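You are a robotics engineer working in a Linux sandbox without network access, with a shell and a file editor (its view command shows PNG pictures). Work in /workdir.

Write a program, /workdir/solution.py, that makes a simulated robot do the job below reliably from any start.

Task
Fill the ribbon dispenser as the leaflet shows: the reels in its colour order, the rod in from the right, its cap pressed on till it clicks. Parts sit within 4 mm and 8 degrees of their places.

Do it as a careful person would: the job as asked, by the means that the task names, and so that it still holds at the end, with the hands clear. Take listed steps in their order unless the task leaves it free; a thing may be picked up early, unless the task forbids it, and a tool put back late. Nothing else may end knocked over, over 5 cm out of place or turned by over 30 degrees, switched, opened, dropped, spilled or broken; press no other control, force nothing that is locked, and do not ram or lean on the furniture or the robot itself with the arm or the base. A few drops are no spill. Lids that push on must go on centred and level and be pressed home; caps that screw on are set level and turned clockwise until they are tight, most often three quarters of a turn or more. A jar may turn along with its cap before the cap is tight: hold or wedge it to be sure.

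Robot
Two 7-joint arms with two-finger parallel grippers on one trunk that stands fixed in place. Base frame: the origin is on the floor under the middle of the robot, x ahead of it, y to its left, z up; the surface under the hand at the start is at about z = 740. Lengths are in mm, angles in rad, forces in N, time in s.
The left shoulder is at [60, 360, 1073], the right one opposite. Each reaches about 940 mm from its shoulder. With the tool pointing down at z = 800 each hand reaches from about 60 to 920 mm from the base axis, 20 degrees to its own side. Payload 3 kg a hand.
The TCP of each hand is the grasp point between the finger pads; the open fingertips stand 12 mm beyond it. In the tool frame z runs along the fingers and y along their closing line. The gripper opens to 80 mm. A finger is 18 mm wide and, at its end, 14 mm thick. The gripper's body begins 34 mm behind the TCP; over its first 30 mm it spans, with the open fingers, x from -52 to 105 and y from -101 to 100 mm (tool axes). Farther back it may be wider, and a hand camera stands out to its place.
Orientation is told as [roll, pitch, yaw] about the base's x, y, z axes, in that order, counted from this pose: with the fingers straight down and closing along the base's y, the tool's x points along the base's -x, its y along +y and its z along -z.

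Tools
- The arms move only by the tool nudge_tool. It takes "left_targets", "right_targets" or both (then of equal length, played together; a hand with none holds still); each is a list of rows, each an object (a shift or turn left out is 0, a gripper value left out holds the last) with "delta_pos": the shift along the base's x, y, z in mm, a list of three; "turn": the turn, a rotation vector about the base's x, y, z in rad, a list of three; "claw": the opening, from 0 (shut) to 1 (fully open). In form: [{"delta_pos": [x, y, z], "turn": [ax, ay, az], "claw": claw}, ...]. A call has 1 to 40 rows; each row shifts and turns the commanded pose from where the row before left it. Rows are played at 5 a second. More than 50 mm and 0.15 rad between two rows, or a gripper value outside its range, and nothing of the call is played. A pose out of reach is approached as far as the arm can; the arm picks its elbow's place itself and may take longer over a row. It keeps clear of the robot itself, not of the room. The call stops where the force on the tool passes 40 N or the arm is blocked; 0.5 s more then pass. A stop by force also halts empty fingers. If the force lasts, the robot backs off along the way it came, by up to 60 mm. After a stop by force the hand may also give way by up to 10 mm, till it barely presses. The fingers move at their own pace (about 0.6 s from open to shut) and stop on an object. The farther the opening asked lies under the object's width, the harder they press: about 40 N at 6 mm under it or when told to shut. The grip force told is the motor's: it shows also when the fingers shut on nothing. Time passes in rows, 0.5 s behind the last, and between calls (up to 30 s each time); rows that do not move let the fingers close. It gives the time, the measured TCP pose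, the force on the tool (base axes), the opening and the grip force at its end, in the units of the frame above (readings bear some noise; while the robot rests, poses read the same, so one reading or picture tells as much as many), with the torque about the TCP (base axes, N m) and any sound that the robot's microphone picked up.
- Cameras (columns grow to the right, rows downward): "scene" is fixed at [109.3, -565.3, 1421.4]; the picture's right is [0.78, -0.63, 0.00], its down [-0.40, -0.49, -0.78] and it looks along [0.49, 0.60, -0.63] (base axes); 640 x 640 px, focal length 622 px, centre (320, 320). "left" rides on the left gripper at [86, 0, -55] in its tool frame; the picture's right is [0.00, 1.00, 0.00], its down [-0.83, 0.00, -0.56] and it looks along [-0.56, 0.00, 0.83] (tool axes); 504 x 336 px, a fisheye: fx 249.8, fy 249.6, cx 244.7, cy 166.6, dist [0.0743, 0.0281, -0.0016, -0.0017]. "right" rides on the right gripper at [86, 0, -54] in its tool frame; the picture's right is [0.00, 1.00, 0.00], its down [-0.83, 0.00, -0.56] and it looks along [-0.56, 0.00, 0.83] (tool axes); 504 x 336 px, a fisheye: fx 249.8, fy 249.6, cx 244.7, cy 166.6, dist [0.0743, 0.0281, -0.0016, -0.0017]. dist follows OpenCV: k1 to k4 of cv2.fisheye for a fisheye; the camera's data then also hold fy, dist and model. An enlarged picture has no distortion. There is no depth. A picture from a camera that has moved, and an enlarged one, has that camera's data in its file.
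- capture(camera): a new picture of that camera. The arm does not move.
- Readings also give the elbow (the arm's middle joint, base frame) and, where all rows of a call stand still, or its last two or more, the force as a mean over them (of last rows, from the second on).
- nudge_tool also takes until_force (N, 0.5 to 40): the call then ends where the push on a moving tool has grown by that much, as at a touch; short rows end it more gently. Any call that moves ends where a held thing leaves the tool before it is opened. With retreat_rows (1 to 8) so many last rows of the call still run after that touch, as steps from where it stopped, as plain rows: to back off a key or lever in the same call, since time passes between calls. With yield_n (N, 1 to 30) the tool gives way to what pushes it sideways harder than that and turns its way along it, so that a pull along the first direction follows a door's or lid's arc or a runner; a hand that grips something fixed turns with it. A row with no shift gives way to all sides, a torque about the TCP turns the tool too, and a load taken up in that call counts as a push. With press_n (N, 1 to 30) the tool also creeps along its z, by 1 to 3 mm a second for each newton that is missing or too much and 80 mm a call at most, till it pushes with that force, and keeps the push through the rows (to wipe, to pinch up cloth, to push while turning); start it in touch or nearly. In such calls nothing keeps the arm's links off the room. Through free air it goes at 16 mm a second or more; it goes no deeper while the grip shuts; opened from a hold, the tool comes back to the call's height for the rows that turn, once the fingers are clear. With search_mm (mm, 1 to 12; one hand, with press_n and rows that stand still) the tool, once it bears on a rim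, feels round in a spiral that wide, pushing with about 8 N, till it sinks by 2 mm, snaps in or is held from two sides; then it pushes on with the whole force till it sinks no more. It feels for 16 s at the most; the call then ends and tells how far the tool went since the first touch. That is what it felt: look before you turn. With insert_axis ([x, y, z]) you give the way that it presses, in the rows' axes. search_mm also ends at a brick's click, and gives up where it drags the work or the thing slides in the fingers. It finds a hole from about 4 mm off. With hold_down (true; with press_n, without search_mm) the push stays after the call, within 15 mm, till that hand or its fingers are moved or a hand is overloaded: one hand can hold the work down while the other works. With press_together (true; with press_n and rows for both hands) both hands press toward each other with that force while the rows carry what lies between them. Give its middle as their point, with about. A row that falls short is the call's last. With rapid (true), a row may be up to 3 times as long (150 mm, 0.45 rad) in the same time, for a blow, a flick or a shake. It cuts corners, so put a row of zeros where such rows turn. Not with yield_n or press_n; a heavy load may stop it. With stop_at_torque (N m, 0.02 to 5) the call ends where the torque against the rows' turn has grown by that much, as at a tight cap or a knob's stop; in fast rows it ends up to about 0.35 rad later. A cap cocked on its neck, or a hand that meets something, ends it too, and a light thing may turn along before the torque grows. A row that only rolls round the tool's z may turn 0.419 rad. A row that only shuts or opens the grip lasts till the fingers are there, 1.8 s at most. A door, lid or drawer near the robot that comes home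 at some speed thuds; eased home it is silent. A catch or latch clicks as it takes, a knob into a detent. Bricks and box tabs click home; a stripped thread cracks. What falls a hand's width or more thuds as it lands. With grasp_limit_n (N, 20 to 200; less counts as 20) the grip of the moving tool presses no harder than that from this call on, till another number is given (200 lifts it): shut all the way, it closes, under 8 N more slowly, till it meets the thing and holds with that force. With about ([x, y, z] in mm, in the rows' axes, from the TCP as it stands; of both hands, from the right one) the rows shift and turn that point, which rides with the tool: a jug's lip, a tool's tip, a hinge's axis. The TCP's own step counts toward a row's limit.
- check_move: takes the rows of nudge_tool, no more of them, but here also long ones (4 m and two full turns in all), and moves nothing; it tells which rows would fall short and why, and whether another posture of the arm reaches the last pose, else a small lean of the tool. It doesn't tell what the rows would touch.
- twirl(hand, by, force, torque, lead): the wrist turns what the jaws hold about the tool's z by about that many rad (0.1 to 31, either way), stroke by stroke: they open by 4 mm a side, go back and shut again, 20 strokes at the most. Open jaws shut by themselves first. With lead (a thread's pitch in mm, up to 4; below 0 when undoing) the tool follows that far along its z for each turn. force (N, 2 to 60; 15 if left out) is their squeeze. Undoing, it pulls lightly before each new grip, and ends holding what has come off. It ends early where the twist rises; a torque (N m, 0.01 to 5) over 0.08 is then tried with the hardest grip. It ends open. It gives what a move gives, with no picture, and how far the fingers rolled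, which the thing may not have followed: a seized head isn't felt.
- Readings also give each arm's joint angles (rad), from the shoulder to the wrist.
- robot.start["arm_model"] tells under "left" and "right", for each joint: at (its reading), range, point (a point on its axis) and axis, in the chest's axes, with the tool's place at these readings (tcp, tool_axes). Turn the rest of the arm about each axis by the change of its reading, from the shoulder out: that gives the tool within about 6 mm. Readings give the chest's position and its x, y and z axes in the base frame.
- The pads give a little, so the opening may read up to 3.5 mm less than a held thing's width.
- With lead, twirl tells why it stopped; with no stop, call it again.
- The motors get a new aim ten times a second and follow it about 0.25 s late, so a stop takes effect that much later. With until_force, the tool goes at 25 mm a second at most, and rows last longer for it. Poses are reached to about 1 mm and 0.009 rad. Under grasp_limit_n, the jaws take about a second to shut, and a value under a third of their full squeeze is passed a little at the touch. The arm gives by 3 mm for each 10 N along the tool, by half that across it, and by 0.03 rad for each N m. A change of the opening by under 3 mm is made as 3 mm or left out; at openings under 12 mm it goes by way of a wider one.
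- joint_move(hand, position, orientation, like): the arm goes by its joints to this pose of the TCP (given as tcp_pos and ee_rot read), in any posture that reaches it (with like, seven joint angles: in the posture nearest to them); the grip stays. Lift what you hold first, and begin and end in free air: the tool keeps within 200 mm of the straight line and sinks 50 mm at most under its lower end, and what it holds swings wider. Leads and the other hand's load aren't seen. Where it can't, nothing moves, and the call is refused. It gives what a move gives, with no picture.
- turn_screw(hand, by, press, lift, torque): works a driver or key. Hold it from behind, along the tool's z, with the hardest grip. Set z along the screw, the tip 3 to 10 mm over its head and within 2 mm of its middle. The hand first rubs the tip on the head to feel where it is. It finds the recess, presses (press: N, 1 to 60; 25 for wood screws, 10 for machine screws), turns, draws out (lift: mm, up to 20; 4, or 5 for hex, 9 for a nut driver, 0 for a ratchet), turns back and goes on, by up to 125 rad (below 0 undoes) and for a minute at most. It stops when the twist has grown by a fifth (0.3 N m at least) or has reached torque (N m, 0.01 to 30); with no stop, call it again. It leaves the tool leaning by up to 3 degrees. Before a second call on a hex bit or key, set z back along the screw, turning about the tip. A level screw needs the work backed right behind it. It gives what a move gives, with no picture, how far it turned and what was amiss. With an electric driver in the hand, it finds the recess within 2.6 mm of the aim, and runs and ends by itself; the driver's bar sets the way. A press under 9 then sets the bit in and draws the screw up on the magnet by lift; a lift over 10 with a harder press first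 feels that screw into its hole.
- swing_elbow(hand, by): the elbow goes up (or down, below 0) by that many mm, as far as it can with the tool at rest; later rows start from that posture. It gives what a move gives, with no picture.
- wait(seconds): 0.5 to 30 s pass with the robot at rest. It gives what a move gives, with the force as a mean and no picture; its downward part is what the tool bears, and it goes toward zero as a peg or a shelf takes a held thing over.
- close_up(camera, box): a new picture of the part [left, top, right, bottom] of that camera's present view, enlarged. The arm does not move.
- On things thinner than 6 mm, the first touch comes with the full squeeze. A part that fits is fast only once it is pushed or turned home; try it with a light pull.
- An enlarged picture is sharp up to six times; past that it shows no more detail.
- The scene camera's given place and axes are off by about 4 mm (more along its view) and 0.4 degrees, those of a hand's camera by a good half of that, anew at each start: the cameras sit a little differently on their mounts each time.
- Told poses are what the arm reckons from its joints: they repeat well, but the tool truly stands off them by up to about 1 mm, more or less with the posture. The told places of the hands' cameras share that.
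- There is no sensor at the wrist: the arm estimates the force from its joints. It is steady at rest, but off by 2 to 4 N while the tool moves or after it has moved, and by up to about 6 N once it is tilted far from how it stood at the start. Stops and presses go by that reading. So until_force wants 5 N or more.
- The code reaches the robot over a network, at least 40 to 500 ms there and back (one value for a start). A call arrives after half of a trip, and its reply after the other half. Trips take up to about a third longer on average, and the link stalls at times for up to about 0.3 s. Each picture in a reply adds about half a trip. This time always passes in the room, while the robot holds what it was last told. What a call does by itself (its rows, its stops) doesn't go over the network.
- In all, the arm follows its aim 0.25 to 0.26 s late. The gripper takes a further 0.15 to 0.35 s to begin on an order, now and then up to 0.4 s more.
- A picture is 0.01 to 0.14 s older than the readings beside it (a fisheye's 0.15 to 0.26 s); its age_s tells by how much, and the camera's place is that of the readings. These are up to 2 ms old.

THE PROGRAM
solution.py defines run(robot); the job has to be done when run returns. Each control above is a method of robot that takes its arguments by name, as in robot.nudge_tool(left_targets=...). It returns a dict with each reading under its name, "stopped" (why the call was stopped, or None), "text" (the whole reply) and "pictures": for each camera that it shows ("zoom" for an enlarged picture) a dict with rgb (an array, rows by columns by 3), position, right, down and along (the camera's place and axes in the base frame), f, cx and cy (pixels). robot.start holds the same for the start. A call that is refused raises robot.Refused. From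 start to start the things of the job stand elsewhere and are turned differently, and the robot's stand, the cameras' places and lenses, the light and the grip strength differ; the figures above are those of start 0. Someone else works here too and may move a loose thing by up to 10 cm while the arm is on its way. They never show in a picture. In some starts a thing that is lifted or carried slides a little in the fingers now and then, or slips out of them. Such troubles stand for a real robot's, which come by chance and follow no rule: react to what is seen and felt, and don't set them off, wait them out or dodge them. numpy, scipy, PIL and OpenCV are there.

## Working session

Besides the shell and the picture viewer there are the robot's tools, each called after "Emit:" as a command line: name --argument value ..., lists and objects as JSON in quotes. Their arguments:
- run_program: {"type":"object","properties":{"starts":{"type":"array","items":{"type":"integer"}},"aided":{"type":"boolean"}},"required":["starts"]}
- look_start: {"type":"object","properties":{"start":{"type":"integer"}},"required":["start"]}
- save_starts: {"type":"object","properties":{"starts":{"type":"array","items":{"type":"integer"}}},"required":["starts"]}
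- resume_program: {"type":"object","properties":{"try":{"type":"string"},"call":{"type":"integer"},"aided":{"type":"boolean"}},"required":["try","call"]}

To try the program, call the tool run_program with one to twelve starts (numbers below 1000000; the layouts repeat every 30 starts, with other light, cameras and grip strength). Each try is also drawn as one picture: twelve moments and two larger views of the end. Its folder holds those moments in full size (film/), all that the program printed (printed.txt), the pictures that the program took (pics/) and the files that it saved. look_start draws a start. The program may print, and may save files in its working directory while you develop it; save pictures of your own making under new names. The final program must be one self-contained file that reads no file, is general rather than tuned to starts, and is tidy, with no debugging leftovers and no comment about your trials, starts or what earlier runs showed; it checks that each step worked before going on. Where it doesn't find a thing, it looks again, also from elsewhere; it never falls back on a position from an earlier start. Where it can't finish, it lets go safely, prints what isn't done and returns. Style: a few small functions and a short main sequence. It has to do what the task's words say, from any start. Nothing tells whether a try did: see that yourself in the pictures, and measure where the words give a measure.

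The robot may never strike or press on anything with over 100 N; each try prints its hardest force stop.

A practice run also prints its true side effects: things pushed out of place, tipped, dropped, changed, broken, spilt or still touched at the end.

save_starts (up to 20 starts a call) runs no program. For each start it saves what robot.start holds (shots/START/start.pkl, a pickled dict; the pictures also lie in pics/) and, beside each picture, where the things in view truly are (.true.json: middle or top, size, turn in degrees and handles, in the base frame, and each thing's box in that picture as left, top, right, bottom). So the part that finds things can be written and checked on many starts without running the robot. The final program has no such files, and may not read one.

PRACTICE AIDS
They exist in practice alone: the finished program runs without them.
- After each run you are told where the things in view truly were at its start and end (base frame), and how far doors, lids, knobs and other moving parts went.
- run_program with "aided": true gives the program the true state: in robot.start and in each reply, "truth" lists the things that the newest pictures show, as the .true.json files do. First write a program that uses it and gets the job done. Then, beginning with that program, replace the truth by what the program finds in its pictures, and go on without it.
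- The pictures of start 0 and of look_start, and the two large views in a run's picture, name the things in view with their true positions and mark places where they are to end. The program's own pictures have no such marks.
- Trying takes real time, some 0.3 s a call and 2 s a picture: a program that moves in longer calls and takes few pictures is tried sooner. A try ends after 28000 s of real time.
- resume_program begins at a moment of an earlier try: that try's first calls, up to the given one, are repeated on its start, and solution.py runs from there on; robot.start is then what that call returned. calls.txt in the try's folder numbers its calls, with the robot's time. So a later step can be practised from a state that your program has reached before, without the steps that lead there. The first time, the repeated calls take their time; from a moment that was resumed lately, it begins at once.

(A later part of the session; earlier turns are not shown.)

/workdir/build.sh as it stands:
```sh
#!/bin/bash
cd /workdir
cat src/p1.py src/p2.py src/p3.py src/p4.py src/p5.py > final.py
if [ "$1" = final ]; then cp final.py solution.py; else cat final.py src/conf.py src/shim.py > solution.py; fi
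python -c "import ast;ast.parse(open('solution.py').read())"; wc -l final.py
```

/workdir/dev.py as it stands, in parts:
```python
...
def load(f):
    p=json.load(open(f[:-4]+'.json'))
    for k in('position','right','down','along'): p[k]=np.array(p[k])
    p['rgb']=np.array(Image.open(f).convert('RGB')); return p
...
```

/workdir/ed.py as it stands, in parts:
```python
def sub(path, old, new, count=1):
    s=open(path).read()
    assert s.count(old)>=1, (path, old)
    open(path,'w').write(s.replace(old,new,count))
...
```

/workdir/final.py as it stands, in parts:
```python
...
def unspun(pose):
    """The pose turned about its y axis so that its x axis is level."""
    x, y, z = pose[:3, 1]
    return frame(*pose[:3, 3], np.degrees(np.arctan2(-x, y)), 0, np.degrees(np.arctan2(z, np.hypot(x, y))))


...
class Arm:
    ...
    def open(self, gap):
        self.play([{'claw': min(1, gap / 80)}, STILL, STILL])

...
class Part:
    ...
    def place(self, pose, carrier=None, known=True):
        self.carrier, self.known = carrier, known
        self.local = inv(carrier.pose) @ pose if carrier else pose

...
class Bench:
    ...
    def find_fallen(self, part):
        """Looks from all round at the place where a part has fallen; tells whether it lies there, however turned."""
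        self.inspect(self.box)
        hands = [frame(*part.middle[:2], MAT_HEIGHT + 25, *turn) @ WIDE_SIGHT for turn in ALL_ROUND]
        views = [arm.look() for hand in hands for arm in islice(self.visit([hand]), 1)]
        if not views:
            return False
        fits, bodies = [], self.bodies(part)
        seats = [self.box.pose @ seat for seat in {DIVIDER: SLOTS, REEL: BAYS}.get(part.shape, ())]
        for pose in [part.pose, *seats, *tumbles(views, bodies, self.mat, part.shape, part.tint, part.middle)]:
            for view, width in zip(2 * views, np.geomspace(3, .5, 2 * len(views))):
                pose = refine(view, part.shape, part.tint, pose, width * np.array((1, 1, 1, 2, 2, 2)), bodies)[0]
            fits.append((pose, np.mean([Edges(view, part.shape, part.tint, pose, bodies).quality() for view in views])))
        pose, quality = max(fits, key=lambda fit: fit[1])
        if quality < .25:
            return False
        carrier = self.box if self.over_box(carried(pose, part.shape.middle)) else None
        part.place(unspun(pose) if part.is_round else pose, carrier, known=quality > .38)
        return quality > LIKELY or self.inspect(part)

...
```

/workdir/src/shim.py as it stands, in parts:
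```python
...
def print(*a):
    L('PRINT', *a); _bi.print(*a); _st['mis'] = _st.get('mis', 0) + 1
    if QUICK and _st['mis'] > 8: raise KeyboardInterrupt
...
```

View /workdir/runs/053_start15/film.png

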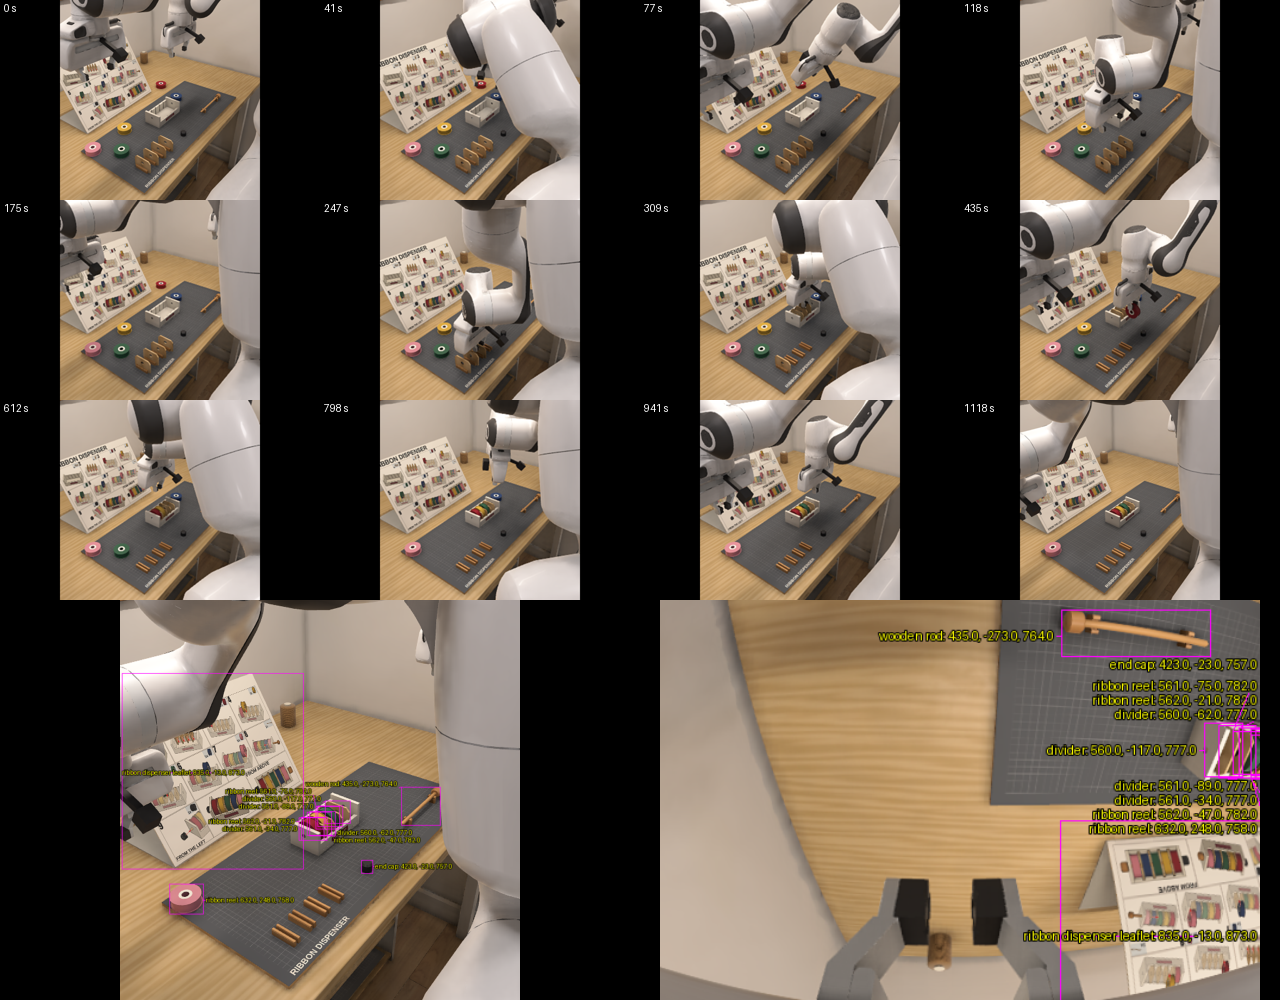

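```bash
cd /workdir && python - <<'E'
from ed import sub
sub('src/p4.py', "part.place(unspun(pose) if part.is_round else pose, carrier, known=quality > .38)", "part.place(unspun(pose) if part.is_round else pose, carrier, known=part.is_round or quality > .38)")
E
./build.sh; diff <(cat v/solution_047.py) final.py; cat src/p1.py src/p2.py src/p3.py
```

```text
1302 final.py
443c443
<     corner, counts, random = np.r_[near[:2] - 110, MAT_HEIGHT], (74, 74, 32), np.random.default_rng(0)
---
>     corner, counts, random = np.r_[near[:2] - 135, MAT_HEIGHT], (91, 91, 32), np.random.default_rng(0)
543c543,545
<         reply = self.robot.check_move(**{self.name + '_targets': self.rows(poses, 150)})
---
>         """Whether the arm can go over the first pose at its present height, and on through all of them."""
>         over = frame(z=max(0, self.pose[2, 3] - poses[0][2, 3])) @ poses[0]
>         reply = self.robot.check_move(**{self.name + '_targets': self.rows([over, *poses], 150)})
621c623
<         self.handled = self.fast = False
---
>         self.handled = self.fast = self.done = False
662c664
< ROD_GRIP = frame(y=-8, z=2, yaw=-90, tilt=45)
---
> ROD_GRIP, FOOT_GRIP = frame(y=-8, z=2, yaw=-90, tilt=45), frame(x=20, z=-17, tilt=148)
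821c823
<         part.place(unspun(pose) if part.is_round else pose, carrier)
---
>         part.place(unspun(pose) if part.is_round else pose, carrier, known=part.is_round or quality > .38)
935,936c937,939
<     """Each arm's six easiest (arm, turned pose, grip) that have room at the part's pose and that reach the goal."""
<     options = cheapest((arm.strain(turned @ grip) + (0 if goal is None else arm.strain(goal @ grip)), arm, turned, grip)
---
>     """Each arm's six easiest and deepest (arm, turned pose, grip) that have room and that reach the goal."""
>     options = cheapest((arm.strain(turned @ grip) + (0 if goal is None else arm.strain(goal @ grip))
>                         + norm(grip[:3, 3]) / 10, arm, turned, grip)
972a976,979
>     if part in bench.dividers and part.pose[2, 2] < -.9:  # Upside down, it is turned onto its side first.
>         for arm, pose, grip in holds(bench, part, part.pose, [FOOT_GRIP], margins):
>             for spot in islice(free_spots(bench, arm, part, grip, frame(tilt=-90)), 2):
>                 yield arm, pose, grip, spot
994a1002,1003
>     if part in bench.dividers and part.carrier:
>         (make_room if any(other.done for other in bench.dividers) else slide_to_middle)(bench, part)
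1060a1070,1091
> def make_room(bench, fallen):
>     """Takes the seated divider that is nearest to a fallen one out of the box again."""
>     for part, in cheapest((norm(part.middle - fallen.middle), part) for part in bench.dividers if part.done):
>         for arm, pose, grip in holds(bench, part, part.pose, part.grips, (1.5, -1.5)):
>             for spot in free_spots(bench, arm, part, grip, pose):
>                 bench.use(arm)
>                 part.done = False
>                 part.place(pose, bench.box)
>                 take(bench, arm, part, grip)
>                 return put_down(bench, arm, spot)
> 
> 
> def slide_to_middle(bench, fallen):
>     """Draws a divider that lies in the empty box away from the end walls, under the shut fingertips."""
>     x, y, z = fallen.local[:3, 3]
>     for arm in islice(bench.visit([bench.box.pose @ HOVER @ frame(x, y, z + 14, yaw) for yaw in (90, -90)]), 1):
>         arm.open(0)
>         arm.feel(frame(z=-5) @ inv(HOVER) @ arm.pose, 2, 6)
>         arm.play(arm.rows([nudged(arm.pose, -y * bench.box.pose[:3, 1])], 2), press_n=8)
>         arm.move(HOVER @ arm.pose)
> 
> 
1240a1272
>             part.done = True
1258c1290
<     bench, left = Bench(robot), ['everything']
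---
>     bench = Bench(robot)
1265,1268c1297,1298
<         left = [job[0].name for job in jobs]
<         for job in jobs:
<             persist(bench, 10, lambda: fit(bench, *job))
<             left.pop(0)
---
>         while left := [job for job in jobs if not job[0].done]:
>             persist(bench, 10, lambda: fit(bench, *left[0]))
1271c1301
<         print('Not done:', ', '.join(left))
---
>         print('Not put in:', ', '.join(part.name for part in bench.parts[2:] if not part.done))
"""Fills the ribbon dispenser: dividers, reels in the leaflet's order, rod, cap.

Lengths are in mm and angles in degrees; a pose is a 4 x 4 matrix in the base frame.
Things are found by fitting their edges to the pictures of the hands' cameras.
"""
from contextlib import suppress
from itertools import chain, islice, permutations, product

import cv2
import numpy as np
from numpy.linalg import inv, norm
from scipy.ndimage import gaussian_filter1d, grey_dilation, map_coordinates
from scipy.optimize import least_squares
from scipy.spatial import ConvexHull
from scipy.spatial.transform import Rotation


# ---------------------------------------------------------------- geometry

def frame(x=0, y=0, z=0, yaw=0, tilt=0, roll=0):
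    pose = np.eye(4)
    pose[:3, :3] = Rotation.from_euler('xyz', [roll, tilt, yaw], degrees=True).as_matrix()
    pose[:3, 3] = x, y, z
    return pose


def figures(pose):
    """The six numbers from which frame makes this pose."""
    turns = np.arctan2(pose[1, 0], pose[0, 0]), -np.arcsin(np.clip(pose[2, 0], -1, 1)), np.arctan2(*pose[2, 1:3])
    return np.r_[pose[:3, 3], np.degrees(turns)]


def steps(start, end, pace):
    """Poses on the way from start to end, at most pace mm and a sixth as many degrees apart."""
    a, b = figures(start), figures(end)
    count = 1 + int(max(norm(b[:3] - a[:3]), 6 * norm(b[3:] - a[3:])) / pace)
    return [frame(*values) for values in np.linspace(a, b, count + 1)[1:]]


def carried(pose, points):
    return np.asarray(points, float) @ pose[:3, :3].T + pose[:3, 3]


def unit(vectors):
    return vectors / (norm(vectors, axis=-1, keepdims=True) + 1e-9)


def nudged(pose, step, axes=np.eye(3)):
    """The pose shifted by step[:3] and turned about its origin by step[3:], in these axes."""
    result = pose.copy()
    result[:3, 3] += axes @ step[:3]
    if len(step) > 3:
        result[:3, :3] = Rotation.from_rotvec(axes @ step[3:], degrees=True).as_matrix() @ pose[:3, :3]
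    return result


def aligned(pose, axis):
    """The pose turned the shortest way so that its y axis lies along this one."""
    normal = np.cross(pose[:3, 1], axis)
    return nudged(pose, np.r_[0, 0, 0, unit(normal) * np.degrees(np.arctan2(norm(normal), pose[:3, 1] @ axis))])


def levelled(pose):
    """The pose with its y axis made exactly upright or level, if it nearly is."""
    axis = unit(pose[:3, 1] * ((0, 0, 1) if abs(pose[2, 1]) > .7 else (1, 1, 0)))
    return aligned(pose, axis) if axis @ pose[:3, 1] > .99 else pose


def unspun(pose):
    """The pose turned about its y axis so that its x axis is level."""
    x, y, z = pose[:3, 1]
    return frame(*pose[:3, 3], np.degrees(np.arctan2(-x, y)), 0, np.degrees(np.arctan2(z, np.hypot(x, y))))


def block(xs, ys, zs):
    return np.array(list(product(xs, ys, zs)), float)


def lathed(*profile):
    """Corners of a round piece about the y axis, from (y, radius) pairs."""
    turns = np.radians(np.arange(0, 360, 10))
    return np.array([(1.003 * r * np.cos(t), y, 1.003 * r * np.sin(t)) for y, r in profile for t in turns])


def ring(y, radius, facing, z=0):
    """Edge points of a hole or a printed circle on a face that looks along y."""
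    turns = np.radians(np.arange(0, 360, 20))
    normal = (0, facing, 0)
    return [((radius * np.cos(t), y, z + radius * np.sin(t)), (-radius * np.sin(t) / 3, 0, radius * np.cos(t) / 3),
             normal, normal) for t in turns]


class Shape:
    """A union of convex pieces, with points along its edges and the two face normals at each."""

    def __init__(self, pieces, rings=(), spacing=4, least=1, grain=3):
        hulls = [ConvexHull(corners) for corners in pieces]
        self.planes = [np.unique(hull.equations.round(5), axis=0) for hull in hulls]
        rows = list(rings)
        for index, hull in enumerate(hulls):
            others = self.planes[:index] + self.planes[index + 1:]
            rows += [row for row in self.edges(hull, spacing, least)
                     if not any((p[:, :3] @ row[0] + p[:, 3]).max() < .05 for p in others)]
        self.points, self.strokes, self.first, self.second = np.array(rows, float).transpose(1, 0, 2)
        self.sharp = (self.first * self.second).sum(1) < .85
        self.sharp[:len(rings)] = True
        self.pieces, self.corners, self.grain = pieces, np.vstack(pieces), grain
        self.middle = (self.corners.min(0) + self.corners.max(0)) / 2
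        self.radius = norm(self.corners - self.middle, axis=1).max()

    @staticmethod
    def edges(hull, spacing, least):
        for i, neighbours in enumerate(hull.neighbors):
            for j in neighbours[neighbours > i]:
                first, second = hull.equations[[i, j], :3]
                if first @ second < .9999:
                    a, b = hull.points[np.intersect1d(hull.simplices[i], hull.simplices[j])]
                    count = max(least, round(norm(b - a) / spacing))
                    for k in range(count):
                        yield a + (b - a) * (k + .5) / count, (b - a) / count, first, second

    def distance(self, points):
        """How far points (in the shape's frame) are outside it; below 0 inside."""
        return np.min([(points @ p[:, :3].T + p[:, 3]).max(-1) for p in self.planes], axis=0)

    def hides(self, points, eye, margin):
        """Which points the shape, grown by margin, hides from the eye (all in its frame)."""
        hidden = np.zeros(len(points), bool)
        for planes in self.planes:
            start = points @ planes[:, :3].T + planes[:, 3] - margin
            slope = (eye - points) @ planes[:, :3].T + 1e-9
            enter = np.where(slope < 0, -start / slope, 0).max(1)
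            hidden |= np.maximum(enter, 0) < np.where(slope > 0, -start / slope, 1).min(1)
        return hidden

    def seen_from(self, eye):
        """Indices of the edge points that show from the eye, and which of them are outline."""
        rays = eye - self.points
        first, second = (self.first * rays).sum(1) > 0, (self.second * rays).sum(1) > 0
        shown = np.flatnonzero((first != second) | (first & second & self.sharp))
        shown = shown[~self.hides(self.points[shown], eye, -.1)]
        return shown, (first != second)[shown]


def apart(shape, pose, other):
    """How far the shape at one pose sticks out of itself at the other."""
    return shape.distance(carried(inv(other) @ pose, shape.corners)).max()


def clear(bodies, others, margin):
    """Whether all (shape, pose) pairs of one list keep this far from those of the other."""
    for (a, here), (b, there) in product(bodies, others):
        between = inv(there) @ here
        if b.distance(carried(between, a.middle)) < a.radius + margin and (
                b.distance(carried(between, a.points)).min() < margin
                or a.distance(carried(inv(between), b.points)).min() < margin):
            return False
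    return True


# ---------------------------------------------------------------- the kit and the hand
# Each part's y axis is the rod's direction when it sits in the box, whose origin is under its floor.

TABLE_HEIGHT, MAT_HEIGHT = 740, 748
WALL, AXLE = 75.1, 34
SLOTS = [frame(-.5, y, 29.5) for y in (41.25, 13.75, -13.75, -41.25)]
BAYS = [frame(y=y, z=AXLE) for y in (55, 27.5, 0, -27.5, -55)]

BOX = Shape([block((-37, 37), (s * (WALL - 8), s * WALL), (0, 54)) for s in (1, -1)]
            + [block(xs, (8 - WALL, WALL - 8), (0, z)) for xs, z in (((-37, -29), 26), ((-29, 29), 6), ((29, 37), 42))],
            [row for s in (1, -1) for row in ring(s * WALL, 5, s, AXLE) + ring(s * (WALL - 8), 5, -s, AXLE)],
            spacing=6, grain=5)
DIVIDER = Shape([np.vstack([block((-x, x), (-2.04, 2.04), (z,))
                            for x, z in ((30.5, -23.5), (32, -22), (32, 14.7), (24, 23.5))])],
                ring(2, 6, 1, 4.5) + ring(-2, 6, -1, 4.5), least=5)
REEL = Shape([lathed((-10, 28), (-8.5, 28)), lathed((-8.5, 26.3), (8.5, 26.3)), lathed((8.5, 28), (10, 28))],
             [row for s in (1, -1) for r in (6.8, 12) for row in ring(10 * s, r, s)])
ROD = Shape([lathed((-9, 8), (-6, 11), (7, 11), (9, 9)), lathed((9, 4), (167, 4), (171, 2))], spacing=6)
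CAP = Shape([lathed((-9, 11), (6, 11), (9, 8))], ring(-9, 4, -1))
RAILS = Shape([block((-25, 25), (-8.3, 8.3), (-23.5, -11.5))])
STANDS = Shape([block((-9, 9), (y - 4, y + 4), (-16, 1)) for y in (24, 145)])
LEAN = frame(tilt=31)
LEAFLET = Shape([np.vstack([carried(LEAN, block((0,), (-210, 210), (3, 312))), block((185,), (-200, 200), (0,))])],
                spacing=12, grain=9)
BANDS = [carried(LEAN, block((0,), np.arange(-3, 4) - 85 - 20.7 * k, np.arange(40, 65, 3))) for k in range(5)]

# A hand's frame has its origin at the TCP; with the fingers straight down its axes are the base's.
FINGERS = [Shape([np.vstack([block((-9, 9), (0, 14 * s), (-12, 8)), block((-11, 11), (4 * s, 27 * s), (34,))])])
           for s in (1, -1)]
PALM = Shape([np.vstack([block((-15, 15), (-102, 102), (34,)), block((-30, 30), (-102, 102), (100,))])], spacing=10)
WRIST = Shape([block((28, 50.5), (-14, 14), (41.5, 90)), block((-105, -68), (-16, 16), (50, 90)),
               block((-55, 55), (-75, 75), (100, 240))], spacing=10)


def hand_bodies(hand, gap):
    """The shapes of a hand with their poses; its own camera sees all but the last."""
    return [(FINGERS[0], hand @ frame(y=gap / 2)), (FINGERS[1], hand @ frame(y=-gap / 2)), (PALM, hand), (WRIST, hand)]


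# ---------------------------------------------------------------- pictures

# Hue and its range, then the ranges of saturation and brightness, all relative to the grey mat.
TINTS = {'red': (-4, 14, .52, 1, .3, 9), 'yellow': (46, 8, .5, 1, .8, 9), 'green': (141, 35, .22, 1, .1, 9),
         'blue': (221, 22, .33, 1, .1, 9), 'pink': (-12, 24, .16, .5, .9, 9), 'wood': (32, 10, .24, .85, .6, 9),
         'white': (0, 180, 0, .27, 1.05, 9), 'black': (0, 180, 0, .35, 0, .75), 'grey': (0, 180, 0, .2, .5, 1.7),
         'glaring wood': (52, 16, .19, .42, 2, 9)}
COLOURS = 'red', 'yellow', 'green', 'blue', 'pink'
SIDES = np.array([np.cos(np.arange(8) * np.pi / 4), np.sin(np.arange(8) * np.pi / 4)])


def tinted(colours, name):
    """How well white-balanced colours fit a tint, from 0 to 1."""
    hue, spread, pale, rich, dark, bright = TINTS[name]
    row = np.float32(np.append(colours, (0, 0, 0))).reshape(1, -1, 3)
    h, s, v = cv2.cvtColor(row, cv2.COLOR_RGB2HSV)[0, :-1].T
    misfit = [(abs((h - hue + 180) % 360 - 180) - spread) / 6, (pale - s) / .08, (s - rich) / .08,
              (dark - v) / .3, (v - bright) / .3]
    fit = (1 - np.clip(np.max(misfit, axis=0), 0, 1)).reshape(np.shape(colours)[:-1])
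    return np.maximum(fit, tinted(colours, 'glaring wood')) if name == 'wood' else fit


def filled(inner, outer, name):
    """How well the colours just inside an outline fit a tint; glossy black shows best against those outside."""
    if name == 'black':
        return np.clip((1 - inner.mean(-1) / (outer.mean(-1) + .01)) / .25, 0, 1)
    return tinted(inner, name)


class View:
    """A picture with its camera's pose, the bodies of the hand that took it, and the mat's colour."""

    def __init__(self, picture, mount=np.eye(4), grey=100, bodies=()):
< truncated lines 312-416 >
...f.outline], 1.5 * self.side * self.normals[self.outline]
        inner, outer = self.view.colours(pixels - across), self.view.colours(pixels + across)
        return self.all_round(support) * (filled(inner, outer, self.tint).mean() * min(1, 3 * self.share)) ** .5

    def all_round(self, values):
        """A mean of the points' values that is low unless they are good on every side of the shape."""
        sides = np.maximum(self.normals @ SIDES, 0) ** 4 * self.lengths[:, None] / self.lengths.sum()
        return np.exp(np.log((values @ sides + .002) / (sides.sum(0) + .005)).mean(-1))


def rough_step(edges, pose, spread, axes):
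    """Searches the whole spread about the pose for the step that lays most points on edges."""
    slopes, random = edges.slopes(pose, axes), np.random.default_rng(0)
    sway = norm(slopes.T * spread, axis=1).mean()
    offsets, _, likeness = edges.scan(4 * sway + 2)
    steps = np.zeros((1, 6))
    for width in 1, .5, .25, .12, .06:
        blur = max(1, .3 * sway * width)
        near = np.exp(-.5 * (np.arange(-6 * blur, 6 * blur + 1) / 2 / blur) ** 2)
        field = grey_dilation(likeness, structure=near[None] - 1)
        steps = np.vstack([steps, random.choice(steps, 1200) + random.normal(size=(1200, 6)) * spread * width])
        columns = np.clip((steps @ slopes - offsets[0]) * 2 + .5, 0, len(offsets) - 1).astype(int)
        scores = field[np.arange(len(field)), columns].mean(1) - .004 * np.square(steps / spread).sum(1)
        steps = steps[np.argsort(-scores)[:40]]
    return steps[0]


def refine(view, shape, tint, pose, spread, bodies=(), axes=np.eye(3)):
    """Fits a shape's edges to the view, within about spread of pose; gives the pose and its quality."""
    edges, prior = Edges(view, shape, tint, pose, bodies), np.diag(1 / np.square(spread))
    if not edges.usable:
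        return pose, 0
    step = rough_step(edges, pose, np.array(spread), axes)
    for mm in 2.5, 1.5, 1, .7:
        here = nudged(pose, step, axes)
        edges = Edges(view, shape, tint, here, bodies)
        if not edges.usable:
            return pose, 0
        reach, slopes, change = max(1.5, mm * edges.scale), edges.slopes(here, axes), np.zeros(6)
        edges.match(reach)
        for _ in range(4):
            weighted = slopes * edges.strength ** 2 / (1 + (3 * (change @ slopes - edges.offset) / reach) ** 2)
            weighted *= 300 / len(edges.offset)
            change = np.linalg.solve(weighted @ slopes.T + prior, weighted @ edges.offset - prior @ step)
        step = step + change
    pose = nudged(pose, step, axes)
    return pose, Edges(view, shape, tint, pose, bodies).quality()


def looked_up(free, pixels):
    return free[tuple(np.clip(np.int32(pixels[..., 1 - k] + .5), 0, free.shape[k] - 1) for k in (0, 1))] > 0


def outline_scores(view, free, shape, tint, pose, shifts):
    """For each shift of the pose, how well the tint fills the shape's outline and ends there."""
    edges = Edges(view, shape, tint, pose, sketch=True)
    pixels = view.pixels(shifts[:, None] + carried(pose, edges.local))
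    across = edges.normals * shape.grain * edges.scale * .9
    inner, outer = view.colours(pixels - across), view.colours(pixels + across)
    contrast = np.clip(norm(inner - outer, axis=2) / (norm(inner + outer, axis=2) + .3) / .18, 0, 1)
    return edges.all_round(np.where(looked_up(free, pixels), filled(inner, outer, tint) * contrast, .2))


def distinct(shape, poses, grains):
    """The first six poses of a shape that differ by so many of its grains."""
    kept = []
    for pose in poses:
        if len(kept) < 6 and all(apart(shape, pose, other) > grains * shape.grain for other in kept):
            kept.append(pose)
    return kept


def guesses(view, free, shape, tint, rest, spots):
    """The likeliest poses of a shape on one of the spots, in a rest given as roll, height and range of yaw."""
    (roll, height, span), square, found = rest, block((-1, 0, 1), (-1, 0, 1), (0,)), []
    places, rim = spots + (0, 0, height), .47 * np.ptp(shape.corners, axis=0) * (span <= 60 and not roll)
    around = view.pixels(places[:, None] + np.vstack([square * min(15, shape.radius / 3), square * rim]))
    places = places[(looked_up(free, around) * tinted(view.colours(around), tint)).sum(1) > 1.5]
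    cells = np.unique(places[:, :2] // (20 * shape.grain), axis=0, return_inverse=True)[1].ravel()
    yaws = np.linspace(-span / 2, span / 2, 1 + 2 * int(span * shape.radius / shape.grain / 240))
    for cell, yaw in product(np.unique(cells), yaws):
        middle = places[cells == cell].mean(0)
        pose, shifts = frame(*middle, yaw, roll=roll) @ frame(*-shape.middle), places[cells == cell] - middle
        scores = outline_scores(view, free, shape, tint, pose, shifts)
        found += [(scores[k], pose, shifts[k]) for k in np.flatnonzero(scores > max(.2, .7 * scores.max()))]
    found.sort(key=lambda item: -item[0])
    return distinct(shape, [nudged(pose, shift) for _, pose, shift in found[:300]], 2.5)


def carved(views, bodies, mat, tint, grid):
    """For each point of the grid, how surely it has the tint in all views that show it; below 0 within the bodies."""
    fill, telling = np.ones(len(grid)), np.zeros(len(grid))
    for view in views:
        shown, pixels, rays = view.shows(grid, bodies), view.pixels(grid), grid - view.eye
        fill[shown] = np.minimum(fill, tinted(view.colours(pixels), tint))[shown]
        against_mat = mat.distance(grid + rays * (MAT_HEIGHT - grid[:, 2:]) / rays[:, 2:]) < -8
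        free = view.free_of([body for body in bodies if body[0] is not BOX])
        telling += shown & against_mat & looked_up(free, pixels)
    fill *= np.interp(telling, (0, 3), (.3, 1))
    for shape, pose in bodies:
        fill[shape.distance(carried(inv(pose), grid)) < -1.5] = -1
    return fill


def tumbles(views, bodies, mat, shape, tint, near):
    """The likeliest poses, turned any way, at which a shape near a point fills the space that has its tint."""
    corner, counts, random = np.r_[near[:2] - 135, MAT_HEIGHT], (91, 91, 32), np.random.default_rng(0)
    cells = block(*map(range, counts))
    fill = carved(views, bodies, mat, tint, corner + 3 * cells)
    rim = np.flatnonzero((shape.first * shape.second).sum(1) < .85)
    rim = rim[::1 + len(rim) // 70]
    outward = unit(shape.first + shape.second)[rim]
    probes = np.vstack([shape.points[rim] - shape.middle + mm * outward for mm in (-2.5, 6)])

    def scores(states):
        points = Rotation.from_rotvec(states[:, 3:], degrees=True).as_matrix() @ probes.T + states[:, :3, None]
        inner, outer = np.hsplit(map_coordinates(fill.reshape(counts), points.swapaxes(0, 1) / 3, order=1), 2)
        return inner.mean(1) - .7 * np.maximum(outer, 0).mean(1)

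    states = np.c_[3 * random.choice(cells[np.argsort(-fill)[:max(100, (fill > .6).sum())]], 30000),
                   Rotation.random(30000, random).as_rotvec(degrees=True)]
    for width, count in zip(np.geomspace(6, .7, 40), np.geomspace(400, 60, 40).astype(int)):
        states = states[np.argsort(-scores(states))[:count]]
        tries = states + random.normal(size=(20, count, 6)) * width * (1, 1, 1, 2, 2, 2)
        tries[0] = states
        states = tries[scores(tries.reshape(-1, 6)).reshape(20, -1).argmax(0), np.arange(count)]
    return distinct(shape, [nudged(frame(*corner), state) @ frame(*-shape.middle) for state in states], 1.5)


def mount_from(sightings):
    """The camera's pose on its mount under which the box stands still and level in all (view, box pose) pairs."""
    start = frame(*sightings[0][1][:2, 3], MAT_HEIGHT, figures(sightings[0][1])[3])

    def misfits(step):
        mount, box = nudged(np.eye(4), step[:6]), nudged(start, step[6:])
        errors = [inv(box) @ view.told @ mount @ inv(view.camera) @ seen for view, seen in sightings]
        return np.concatenate([step / (3, 3, 4, .3, .3, .3, 99, 99, .5, .1, .1, 99)] + [
            np.r_[e[:3, 3] / .4, Rotation.from_matrix(e[:3, :3]).as_rotvec(degrees=True) / .2] for e in errors])
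    return nudged(np.eye(4), least_squares(misfits, np.zeros(12), loss='soft_l1').x[:6])


def mat_in(views):
    """The space over the mat: a column on the rectangle round the largest grey patch at its height."""
    grid = block(np.arange(150, 1050, 5), np.arange(-650, 650, 5), (MAT_HEIGHT,))
    shown = np.array([view.shows(grid) for view in views])
    grey = shown * np.array([tinted(view.colours(view.pixels(grid)), 'grey') for view in views])
    mask = np.uint8(grey.sum(0) > .6 * shown.sum(0)).reshape(180, -1)
    mask = cv2.morphologyEx(cv2.morphologyEx(mask, cv2.MORPH_OPEN, np.ones((5, 5))), cv2.MORPH_CLOSE, np.ones((1, 27)))
    labels = cv2.connectedComponents(mask)[1].ravel()
    patch = grid[labels == np.bincount(labels[labels > 0]).argmax()]
    corners = cv2.boxPoints(cv2.minAreaRect(np.float32(patch[:, :2])))
    return Shape([np.array([(x, y, z) for x, y in corners for z in (0, 2000)])], spacing=2000)


# ---------------------------------------------------------------- the arms

class Mishap(Exception):
    """A step went otherwise than planned."""


STILL = {'delta_pos': [0, 0, 0]}


class Arm:
    """One arm with its gripper and camera, and the part that it holds."""

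    def __init__(self, robot, name, side):
        self.robot, self.name, self.side = robot, name, side
        self.mount, self.grey, self.held, self.held_gap, self.clicked = np.eye(4), 100, None, 0, False
        self.home = frame(520, 400 * side, 1020)
        self.read(robot.start)
        self.first_view, self.first_pose = View(robot.start['pictures'][name]), self.pose

    def read(self, reply):
        self.pose = frame(*reply[self.name + '_tcp_pos'], *np.degrees(reply[self.name + '_ee_rot'][::-1]))
        self.gap, self.force = reply[self.name + '_finger_gap'], np.array(reply[self.name + '_contact_force'])
        self.twisted = (np.abs(reply[self.name + '_joint angles'])[[2, 4]] > (.7, 1.5)).any()
        self.clicked |= any(sound in reply.get('text', '') for sound in ('snap', 'click'))
        if self.held and self.gap < max(1.5, self.held_gap - 8):
            part, self.held = self.held, None
            part.place(part.pose, known=False)
            self.open(self.gap + 15)
            raise Mishap(f'the {part.name} slipped from the fingers')

    def strain(self, hand):
        """How awkward a pose of the hand is for this arm; infinite if it is out of its range or off its side."""
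        (yaw, tilt, roll), wrist = figures(hand)[3:], carried(hand, (0, 0, 210))
        reach = norm(wrist - (60, 360 * self.side, 1073))
        inward = self.side * (self.home[1, 3] - np.array([hand[1, 3], wrist[1]]))
        if not (340 < reach < 800 and -135 < yaw * self.side < 110 and -45 < tilt < 70 and abs(roll) < 38
                and -110 < inward.min() and inward.max() < 530):
            return np.inf
        return ((reach - 560) / 170) ** 4 + (yaw / 60) ** 2 + (tilt / 40) ** 2 + (roll / 5) ** 2

    def rows(self, poses, pace):
        """Rows that lead through the poses, with a short rest at each."""
        rows, last = [], self.pose
        for end in poses:
            for pose in steps(last, end, pace):
                turn = Rotation.from_matrix(pose[:3, :3] @ last[:3, :3].T).as_rotvec()
                rows.append({'delta_pos': (pose - last)[:3, 3].tolist(), 'turn': turn.tolist()})
                last = pose
            rows.append(STILL)
        return rows

    def reaches(self, *poses):
        """Whether the arm can go over the first pose at its present height, and on through all of them."""
        over = frame(z=max(0, self.pose[2, 3] - poses[0][2, 3])) @ poses[0]
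        reply = self.robot.check_move(**{self.name + '_targets': self.rows([over, *poses], 150)})
        return not reply.get(self.name + ' hand would fall short')

    def play(self, rows, **options):
        for first in range(0, len(rows), 40):
            reply = self.robot.nudge_tool(**{self.name + '_targets': rows[first:first + 40]}, **options)
            self.read(reply)
            if reply['stopped']:
                break
        return reply

    def move(self, *poses, pace=35):
        """Goes through the poses; gently with a load, which would roll far if it fell at speed."""
        stopped = self.play(self.rows(poses, min(pace, 15) if self.held else pace) + [STILL])['stopped']
        if stopped or apart(FINGERS[0], self.pose, poses[-1]) > 6:
            raise Mishap(stopped or f'the {self.name} hand fell short')

    def go_home(self):
        """Rises as far as it can and swings home joint by joint, which also untwists the elbow and the wrist."""
        with suppress(Mishap):
            self.move(frame(z=max(0, self.home[2, 3] - self.pose[2, 3])) @ self.pose)
        if self.pose[2, 3] < MAT_HEIGHT + 110:
            raise Mishap(f'the {self.name} hand cannot rise')
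        self.read(self.robot.joint_move(hand=self.name, position=self.home[:3, 3].tolist(), orientation=[0, 0, 0],
                                        like=[0, 0, 0, 2.3, 0, .9, 0]))

    def aim(self, hand, point=(0, 0, 0)):
        """Makes a short move that brings a point of the hand's frame exactly to its place."""
        self.move(hand, pace=10)
        for _ in range(3):
            error = carried(hand, point) - carried(self.pose, point)
            if norm(error) < .5:
                break
            self.move(nudged(self.pose, .7 * error))

    def feel(self, hand, pace, force=8):
        """Moves slowly to a pose, or up to a touch; tells how far is left."""
        reply = self.play(self.rows([hand], pace), until_force=force)
        return norm((hand - self.pose)[:3, 3]) if reply['stopped'] else 0

    def open(self, gap):
        self.play([{'claw': min(1, gap / 80)}, STILL, STILL])

    def look(self, points=None):
        """The camera's whole view, or a close-up of these points."""
        if points is None:
            picture = self.robot.capture(camera=self.name)['pictures'][self.name]
        else:
            size = np.array(self.first_view.image.shape[1::-1])
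            pixels = np.clip(self.pixels(points), 0, size)
            half = np.clip(.6 * np.ptp(pixels, axis=0).max() + 12, 42, size.min() / 2)
            middle = np.clip((pixels.min(0) + pixels.max(0)) / 2, half, size - half)
            box = [round(value) for value in (*(middle - half), *(middle + half))]
            picture = self.robot.close_up(camera=self.name, box=box)['pictures']['zoom']
        return View(picture, self.mount, self.grey, hand_bodies(self.pose, self.gap)[:-1])

    def pixels(self, points):
        return self.first_view.pixels(carried(self.first_pose @ inv(self.pose), points))

    def sees(self, point):
        """Whether a point is near the camera and well inside its view."""
        return (norm(point - self.pose[:3, 3]) < 150
                and (abs(self.pixels(point) - (250, 150)) < (130, 110)).all())
```

Emit:
run_program --starts '[1,8]' --aided true

```text
start 1: the program ran to its end; ended at 758 s after 379 calls; force stops 0; side effects: ribbons red on the floor; picture: runs/054_start1/film.png
truly, at the start (base frame, mm): divider middle [485.0, 355.0, 771.0], turned -90.0 degrees; divider middle [485.0, 313.0, 771.0], turned -90.0 degrees; divider middle [485.0, 271.0, 771.0], turned -90.0 degrees; divider middle [485.0, 229.0, 771.0], turned -90.0 degrees; ribbon reel middle [646.0, -183.0, 758.0], turned 111.0 degrees; ribbon reel middle [681.0, 266.0, 758.0], turned -109.0 degrees; ribbon reel middle [549.0, 420.0, 758.0], turned 140.0 degrees; ribbon reel middle [642.0, -84.0, 758.0], turned 57.0 degrees; ribbon reel middle [682.0, 358.0, 758.0], turned -151.0 degrees; wooden rod middle [485.0, -123.0, 764.0], turned -87.0 degrees; end cap middle [466.0, 96.0, 757.0], turned -112.0 degrees; ribbon dispenser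 middle [610.0, 75.0, 775.0], turned -90.0 degrees; ribbon dispenser board middle [570.0, 75.0, 752.0], turned -90.0 degrees; ribbon dispenser leaflet middle [890.0, 29.0, 873.0], turned -95.0 degrees
truly, at the end (base frame, mm): divider middle [610.0, 35.0, 777.0], turned -90.0 degrees; divider middle [610.0, 63.0, 777.0], turned -90.0 degrees; divider middle [610.0, 90.0, 777.0], turned -90.0 degrees; divider middle [611.0, 117.0, 777.0], turned -90.0 degrees; ribbon reel middle [184.0, 198.0, 10.0], turned 155.0 degrees; ribbon reel middle [681.0, 266.0, 758.0], turned -109.0 degrees; ribbon reel middle [549.0, 420.0, 758.0], turned 140.0 degrees; ribbon reel middle [642.0, -84.0, 758.0], turned 57.0 degrees; ribbon reel middle [682.0, 358.0, 758.0], turned -151.0 degrees; wooden rod middle [485.0, -123.0, 764.0], turned -86.0 degrees; end cap middle [466.0, 96.0, 757.0], turned -112.0 degrees; jute twine middle [1080.0, -355.0, 777.0], turned 90.0 degrees; ribbon dispenser leaflet middle [890.0, 29.0, 873.0], turned -95.0 degrees
Mishap: the fingers met something on the way to the red reel
Mishap: the red reel slipped from the fingers

start 8: the program ran to its end; ended at 1210 s after 589 calls; force stops 0; side effects: ribbons blue on the floor; picture: runs/054_start8/film.png
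truly, at the start (base frame, mm): divider middle [435.0, 155.0, 771.0], turned -90.0 degrees; divider middle [435.0, 113.0, 771.0], turned -90.0 degrees; divider middle [435.0, 71.0, 771.0], turned -90.0 degrees; divider middle [435.0, 29.0, 771.0], turned -90.0 degrees; ribbon reel middle [654.0, -369.0, 758.0], turned 94.0 degrees; ribbon reel middle [643.0, 57.0, 758.0], turned 74.0 degrees; ribbon reel middle [528.0, 155.0, 758.0], turned -25.0 degrees; ribbon reel middle [635.0, -295.0, 758.0], turned -90.0 degrees; ribbon reel middle [634.0, 187.0, 758.0], turned 82.0 degrees; wooden rod middle [435.0, -323.0, 764.0], turned -85.0 degrees; end cap middle [483.0, -6.0, 757.0], turned 82.0 degrees; ribbon dispenser middle [560.0, -125.0, 775.0], turned -90.0 degrees; ribbon dispenser leaflet middle [825.0, -172.0, 873.0], turned -96.0 degrees; ribbon dispenser board middle [520.0, -125.0, 752.0], turned -90.0 degrees
truly, at the end (base frame, mm): divider middle [561.0, -166.0, 777.0], turned -90.0 degrees; divider middle [561.0, -138.0, 777.0], turned -90.0 degrees; divider middle [561.0, -111.0, 777.0], turned -90.0 degrees; divider middle [561.0, -83.0, 777.0], turned -90.0 degrees; ribbon reel middle [560.0, -70.0, 782.0], turned -2.0 degrees; ribbon reel middle [559.0, -97.0, 782.0], turned 0.0 degrees; ribbon reel middle [559.0, -126.0, 782.0], turned -180.0 degrees; ribbon reel middle [-177.0, -758.0, 28.0], turned 43.0 degrees; ribbon reel middle [634.0, 187.0, 758.0], turned 82.0 degrees; wooden rod middle [435.0, -323.0, 764.0], turned -86.0 degrees; end cap middle [482.0, -5.0, 757.0], turned 84.0 degrees; envelope pack middle [1020.0, 365.0, 750.0], turned -83.0 degrees
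Mishap: the red reel slipped from the fingers
Mishap: the yellow reel slipped from the fingers
Mishap: the green reel slipped from the fingers
Mishap: the blue reel has moved
Mishap: the blue reel slipped from the fingers
```

```bash
cd /workdir && grep -n -B12 -A16 "MISHAP in take" runs/054_start1/log.txt | cut -c1-200; grep INJECT runs/054_start*/log.txt runs/053_start*/log.txt | cut -c1-160; grep -c "met something" runs/04[0-7]_start*/printed.txt runs/05*_start*/printed.txt | grep -v ":0"
```

```text
127-[197 t376 cpu31] release [609.5  35.6 808.2  -0.3   0.4  -0.1] F [0.2 0.4 0.1]
128-[200 t381 cpu31] locate dispenser
129-[201 t381 cpu31] watch left ok pic 201 dispenser white q 0.90 at [610.4  77.7 749.    0.1  -0.   -0. ] moved 0.3 err [0.4 1.7 1. ] (y-90.0 t0)
130-[201 t381 cpu31] locate divider
131-[202 t381 cpu31] watch left ok pic 202 divider wood q 0.95 at [609.4  36.2 779.3  -0.    0.3   0.1] moved 1.0 err [-0.6  1.2  2.3] (y-90.0 t0)
132-[202 t381 cpu31] SEATED divider [ -0.5 -41.2  29.5   0.   -0.    0. ] apart 0.0
133-[204 t387 cpu31] untwist left [0.492, 0.375, 0.098, 1.693, -0.035, 1.08, 0.595] [-0.106, -0.155, -0.134, 2.388, -0.023, 0.908, -0.229] None
134-[205 t387 cpu31] PLAN red reel right hand [ 645.1 -183.3  765.2    0.5  -28.     0. ] to [ 643.2 -185.6  777.1  -60.    62.     0. ] regrasp w 56
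135-[208 t393 cpu31] watch right ok pic 208 reel red q 0.87 at [ 645.5 -183.3  758.6  -88.5   -0.1   89.9] moved 0.6 err [-0.5 -0.3  0.6] (y111.0 t0)
136-[210 t397 cpu31]   aim [-0.1  0.   0.2] [-0.2  0.1 -0.1]
137-[211 t400 cpu31] nudge_tool ['right_targets'] stopped in row 14 (right hand): the force on the tool changed by as much as was asked; the commanded pose now  ('right', [644.9, -183.5, 770.2], [0.7,
138-[211 t400 cpu31]   feel left 5.1 [ 0.4 -0.2  5.1] F [0.7 1.1 1.1]
139:[211 t400 cpu31] MISHAP in take the fingers met something on the way to the red reel
140-[211 t400 cpu31] MISHAP in fit the fingers met something on the way to the red reel
141-[211 t400 cpu31] PRINT Mishap: the fingers met something on the way to the red reel
142-[213 t404 cpu31] untwist left [-0.108, -0.159, -0.136, 2.391, -0.023, 0.906, -0.229] [-0.108, -0.159, -0.136, 2.391, -0.023, 0.906, -0.229] None
143-[215 t408 cpu31] untwist right [0.171, 0.094, 0.113, 2.255, -0.414, 0.349, 0.634] [0.077, -0.194, -0.003, 2.431, 0.003, 0.902, 0.068] None
144-[215 t408 cpu31] locate red reel
145-[218 t413 cpu31] watch right FAIL pic 218 reel red q 0.00 at [ 645.2 -182.4  762.3  -89.5    5.4   89.8] moved 6.3 err [39.2 39.6  4.3] (y106.0 t0)
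146-[221 t417 cpu32] watch right FAIL pic 221 reel red q 0.09 at [ 644.7 -183.4  756.4  -88.2    0.5   86.9] moved 3.7 err [38.7 38.6 -1.6] (y106.0 t0)
147-[224 t421 cpu32] watch right FAIL pic 224 reel red q 0.07 at [ 644.7 -181.7  763.1  -90.3   -2.9   89.7] moved 5.9 err [38.7 40.3  5.1] (y106.0 t0)
148-[227 t426 cpu32] watch right ok pic 227 dispenser white q 0.90 at [610.2  75.7 747.8   0.1  -0.1  -0. ] moved 2.1 err [ 0.2 -0.3 -0.2] (y-90.0 t0)
149-[245 t454 cpu72] FALLEN True [  -4.3 -298.9   10.5  -26.2   -0.    89.7] err [ 0.4 -1.2  0.3] (y106.0 t0)
150-[246 t454 cpu72] PLAN red reel right hand [ 605.4 -223.6  764.8   18.9  -28.    -0. ] to [ 603.2 -225.6  777.1  -60.    62.     0. ] regrasp w 56
151-[249 t490 cpu73] watch right ok pic 249 reel red q 0.89 at [ 605.5 -222.8  758.2  -70.4   -0.1   89.9] moved 1.0 err [-0.5 -0.8  0.2] (y106.0 t0)
152-[252 t495 cpu73]   aim [-0.4 -0.3 -0.1] [ 0.  -0.  -0.5]
153-[253 t499 cpu73]   feel left 0.0 [-0.7  0.3  0. ] F [2.4 0.4 2.1]
154-[257 t504 cpu73]   aim [0.4 0.6 0.3] [ 0.2 -0.   0.1]
155-[258 t506 cpu73] took red reel gap 55.0 [ 605.1 -222.9  764.8   19.1  -28.     0. ]
runs/054_start1/log.txt:[284 t566 cpu73] INJECT red reel row 4 of 12 hand in box frame [-52.9  54.3 120.8]
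runs/054_start8/log.txt:[229 t422 cpu29] INJECT red reel row 7 of 12 hand in box frame [ -3.6  54.9 121.6]
runs/054_start8/log.txt:[296 t575 cpu71] INJECT yellow reel row 5 of 12 hand in box frame [-47.6  27.2 132.3]
runs/054_start8/log.txt:[383 t774 cpu120] INJECT green reel row 7 of 12 hand in box frame [-17.8  -0.1 132.5]
runs/054_start8/log.txt:[494 t1028 cpu202] INJECT blue reel row 4 of 12 hand in box frame [-50.2 -27.  134.3]
runs/053_start1/log.txt:[235 t457 cpu30] INJECT red reel row 7 of 12 hand in box frame [-22.5  54.7 119.6]
runs/053_start1/log.txt:[301 t618 cpu63] INJECT yellow reel row 5 of 12 hand in box frame [-37.   27.5 134.1]
runs/053_start1/log.txt:[384 t811 cpu97] INJECT green reel row 7 of 12 hand in box frame [ -7.9   0.  133.8]
runs/053_start1/log.txt:[458 t990 cpu132] INJECT blue reel row 7 of 12 hand in box frame [-14.9 -27.8 132.2]
runs/053_start15/log.txt:[241 t435 cpu31] INJECT red reel row 7 of 12 hand in box frame [-13.2  55.  122.1]
runs/053_start15/log.txt:[308 t591 cpu64] INJECT yellow reel row 5 of 12 hand in box frame [-27.8  27.4 134.1]
runs/053_start15/log.txt:[376 t753 cpu99] INJECT green reel row 5 of 12 hand in box frame [-32.2  -0.6 134.1]
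runs/053_start15/log.txt:[454 t936 cpu133] INJECT blue reel row 4 of 12 hand in box frame [-43.  -27.4 134. ]
runs/053_start16/log.txt:[490 t1160 cpu210] INJECT red reel row 6 of 12 hand in box frame [-31.2  54.8 120.5]
runs/053_start16/log.txt:[564 t1340 cpu238] INJECT yellow reel row 6 of 12 hand in box frame [-28.1  28.  133.3]
runs/053_start16/log.txt:[629 t1504 cpu267] INJECT green reel row 6 of 12 hand in box frame [-32.6   0.3 132.4]
runs/053_start16/log.txt:[696 t1674 cpu295] INJECT blue reel row 7 of 12 hand in box frame [-22.8 -27.5 132.4]
runs/053_start16/log.txt:[758 t1835 cpu329] INJECT pink reel row 6 of 12 hand in box frame [-30.4 -54.8 132.9]
runs/053_start19/log.txt:[236 t394 cpu31] INJECT red reel row 5 of 12 hand in box frame [-43.8  55.2 119.7]
runs/053_start19/log.txt:[322 t565 cpu66] INJECT yellow reel row 7 of 12 hand in box frame [ -1.8  28.  134.1]
runs/053_start19/log.txt:[385 t713 cpu102] INJECT green reel row 7 of 12 hand in box frame [-11.5   0.4 132.3]
runs/053_start19/log.txt:[456 t869 cpu136] INJECT blue reel row 5 of 12 hand in box frame [-43.7 -27.5 132.4]
runs/053_start19/log.txt:[539 t1039 cpu172] INJECT pink reel row 5 of 12 hand in box frame [-39.4 -54.6 132.7]
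runs/053_start24/log.txt:[335 t687 cpu106] INJECT red reel row 5 of 12 hand in box frame [-32.7  53.9 122.1]
runs/053_start24/log.txt:[404 t841 cpu142] INJECT yellow reel row 6 of 12 hand in box frame [-25.8  27.5 132.3]
runs/053_start24/log.txt:[519 t1103 cpu213] INJECT green reel row 7 of 12 hand in box frame [-23.7  -0.4 132.2]
runs/053_start24/log.txt:[584 t1262 cpu247] INJECT blue reel row 5 of 12 hand in box frame [-36.  -27.9 133.8]
runs/053_start24/log.txt:[721 t1572 cpu320] INJECT pink reel row 7 of 12 hand in box frame [-13.3 -55.1 131.8]
runs/053_start8/log.txt:[241 t436 cpu27] INJECT red reel row 6 of 12 hand in box frame [-27.8  54.4 122.2]
runs/053_start8/log.txt:[306 t589 cpu60] INJECT yellow reel row 5 of 12 hand in box frame [-46.7  27.3 132.4]
runs/053_start8/log.txt:[391 t784 cpu96] INJECT green reel row 5 of 12 hand in box frame [-47.6  -0.1 131.4]
runs/053_start8/log.txt:[481 t982 cpu134] INJECT blue reel row 6 of 12 hand in box frame [-26.  -28.3 133.6]
runs/053_start24/printed.txt:1
runs/054_start1/printed.txt:1
```

```bash
cd /workdir && python - <<'E'
import pickle
for r in ('053_start1','053_start8'):
    print(r,[(k,s['n'],s['part']) for k,s in enumerate(pickle.load(open(f'runs/{r}/states.pkl','rb')))])
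E
sed -n 462,468p runs/053_start1/calls.txt | cut -c1-150; sed -n 485,490p runs/053_start8/calls.txt | cut -c1-150
```

```text
053_start1 [(0, 108, 5), (1, 130, 3), (2, 151, 4), (3, 177, 2), (4, 199, 6), (5, 222, 6), (6, 267, 7), (7, 289, 7), (8, 333, 7), (9, 355, 8), (10, 371, 8), (11, 421, 9), (12, 445, 9)]
053_start8 [(0, 106, 5), (1, 130, 4), (2, 155, 2), (3, 177, 3), (4, 203, 6), (5, 226, 6), (6, 275, 7), (7, 293, 7), (8, 337, 7), (9, 362, 8), (10, 381, 8), (11, 423, 8), (12, 446, 9), (13, 467, 9)]
462 1000.1 s joint_move
463 1002.1 s nudge_tool
464 1005.0 s joint_move
465 1005.3 s check_move
466 1010.5 s nudge_tool
467 1010.8 s close_up
468 1011.4 s check_move
485 991.2 s joint_move
486 993.1 s nudge_tool
487 995.6 s joint_move
488 995.9 s check_move
489 1001.5 s nudge_tool
490 1001.7 s close_up
```

```bash
cd /workdir && cat > src/conf.py <<'E'


INJECT = {'lost': True}; STOP = None; QUICK = True; RESUME = ('053_start1', 12)
E
./build.sh
```

```text
1302 final.py
```

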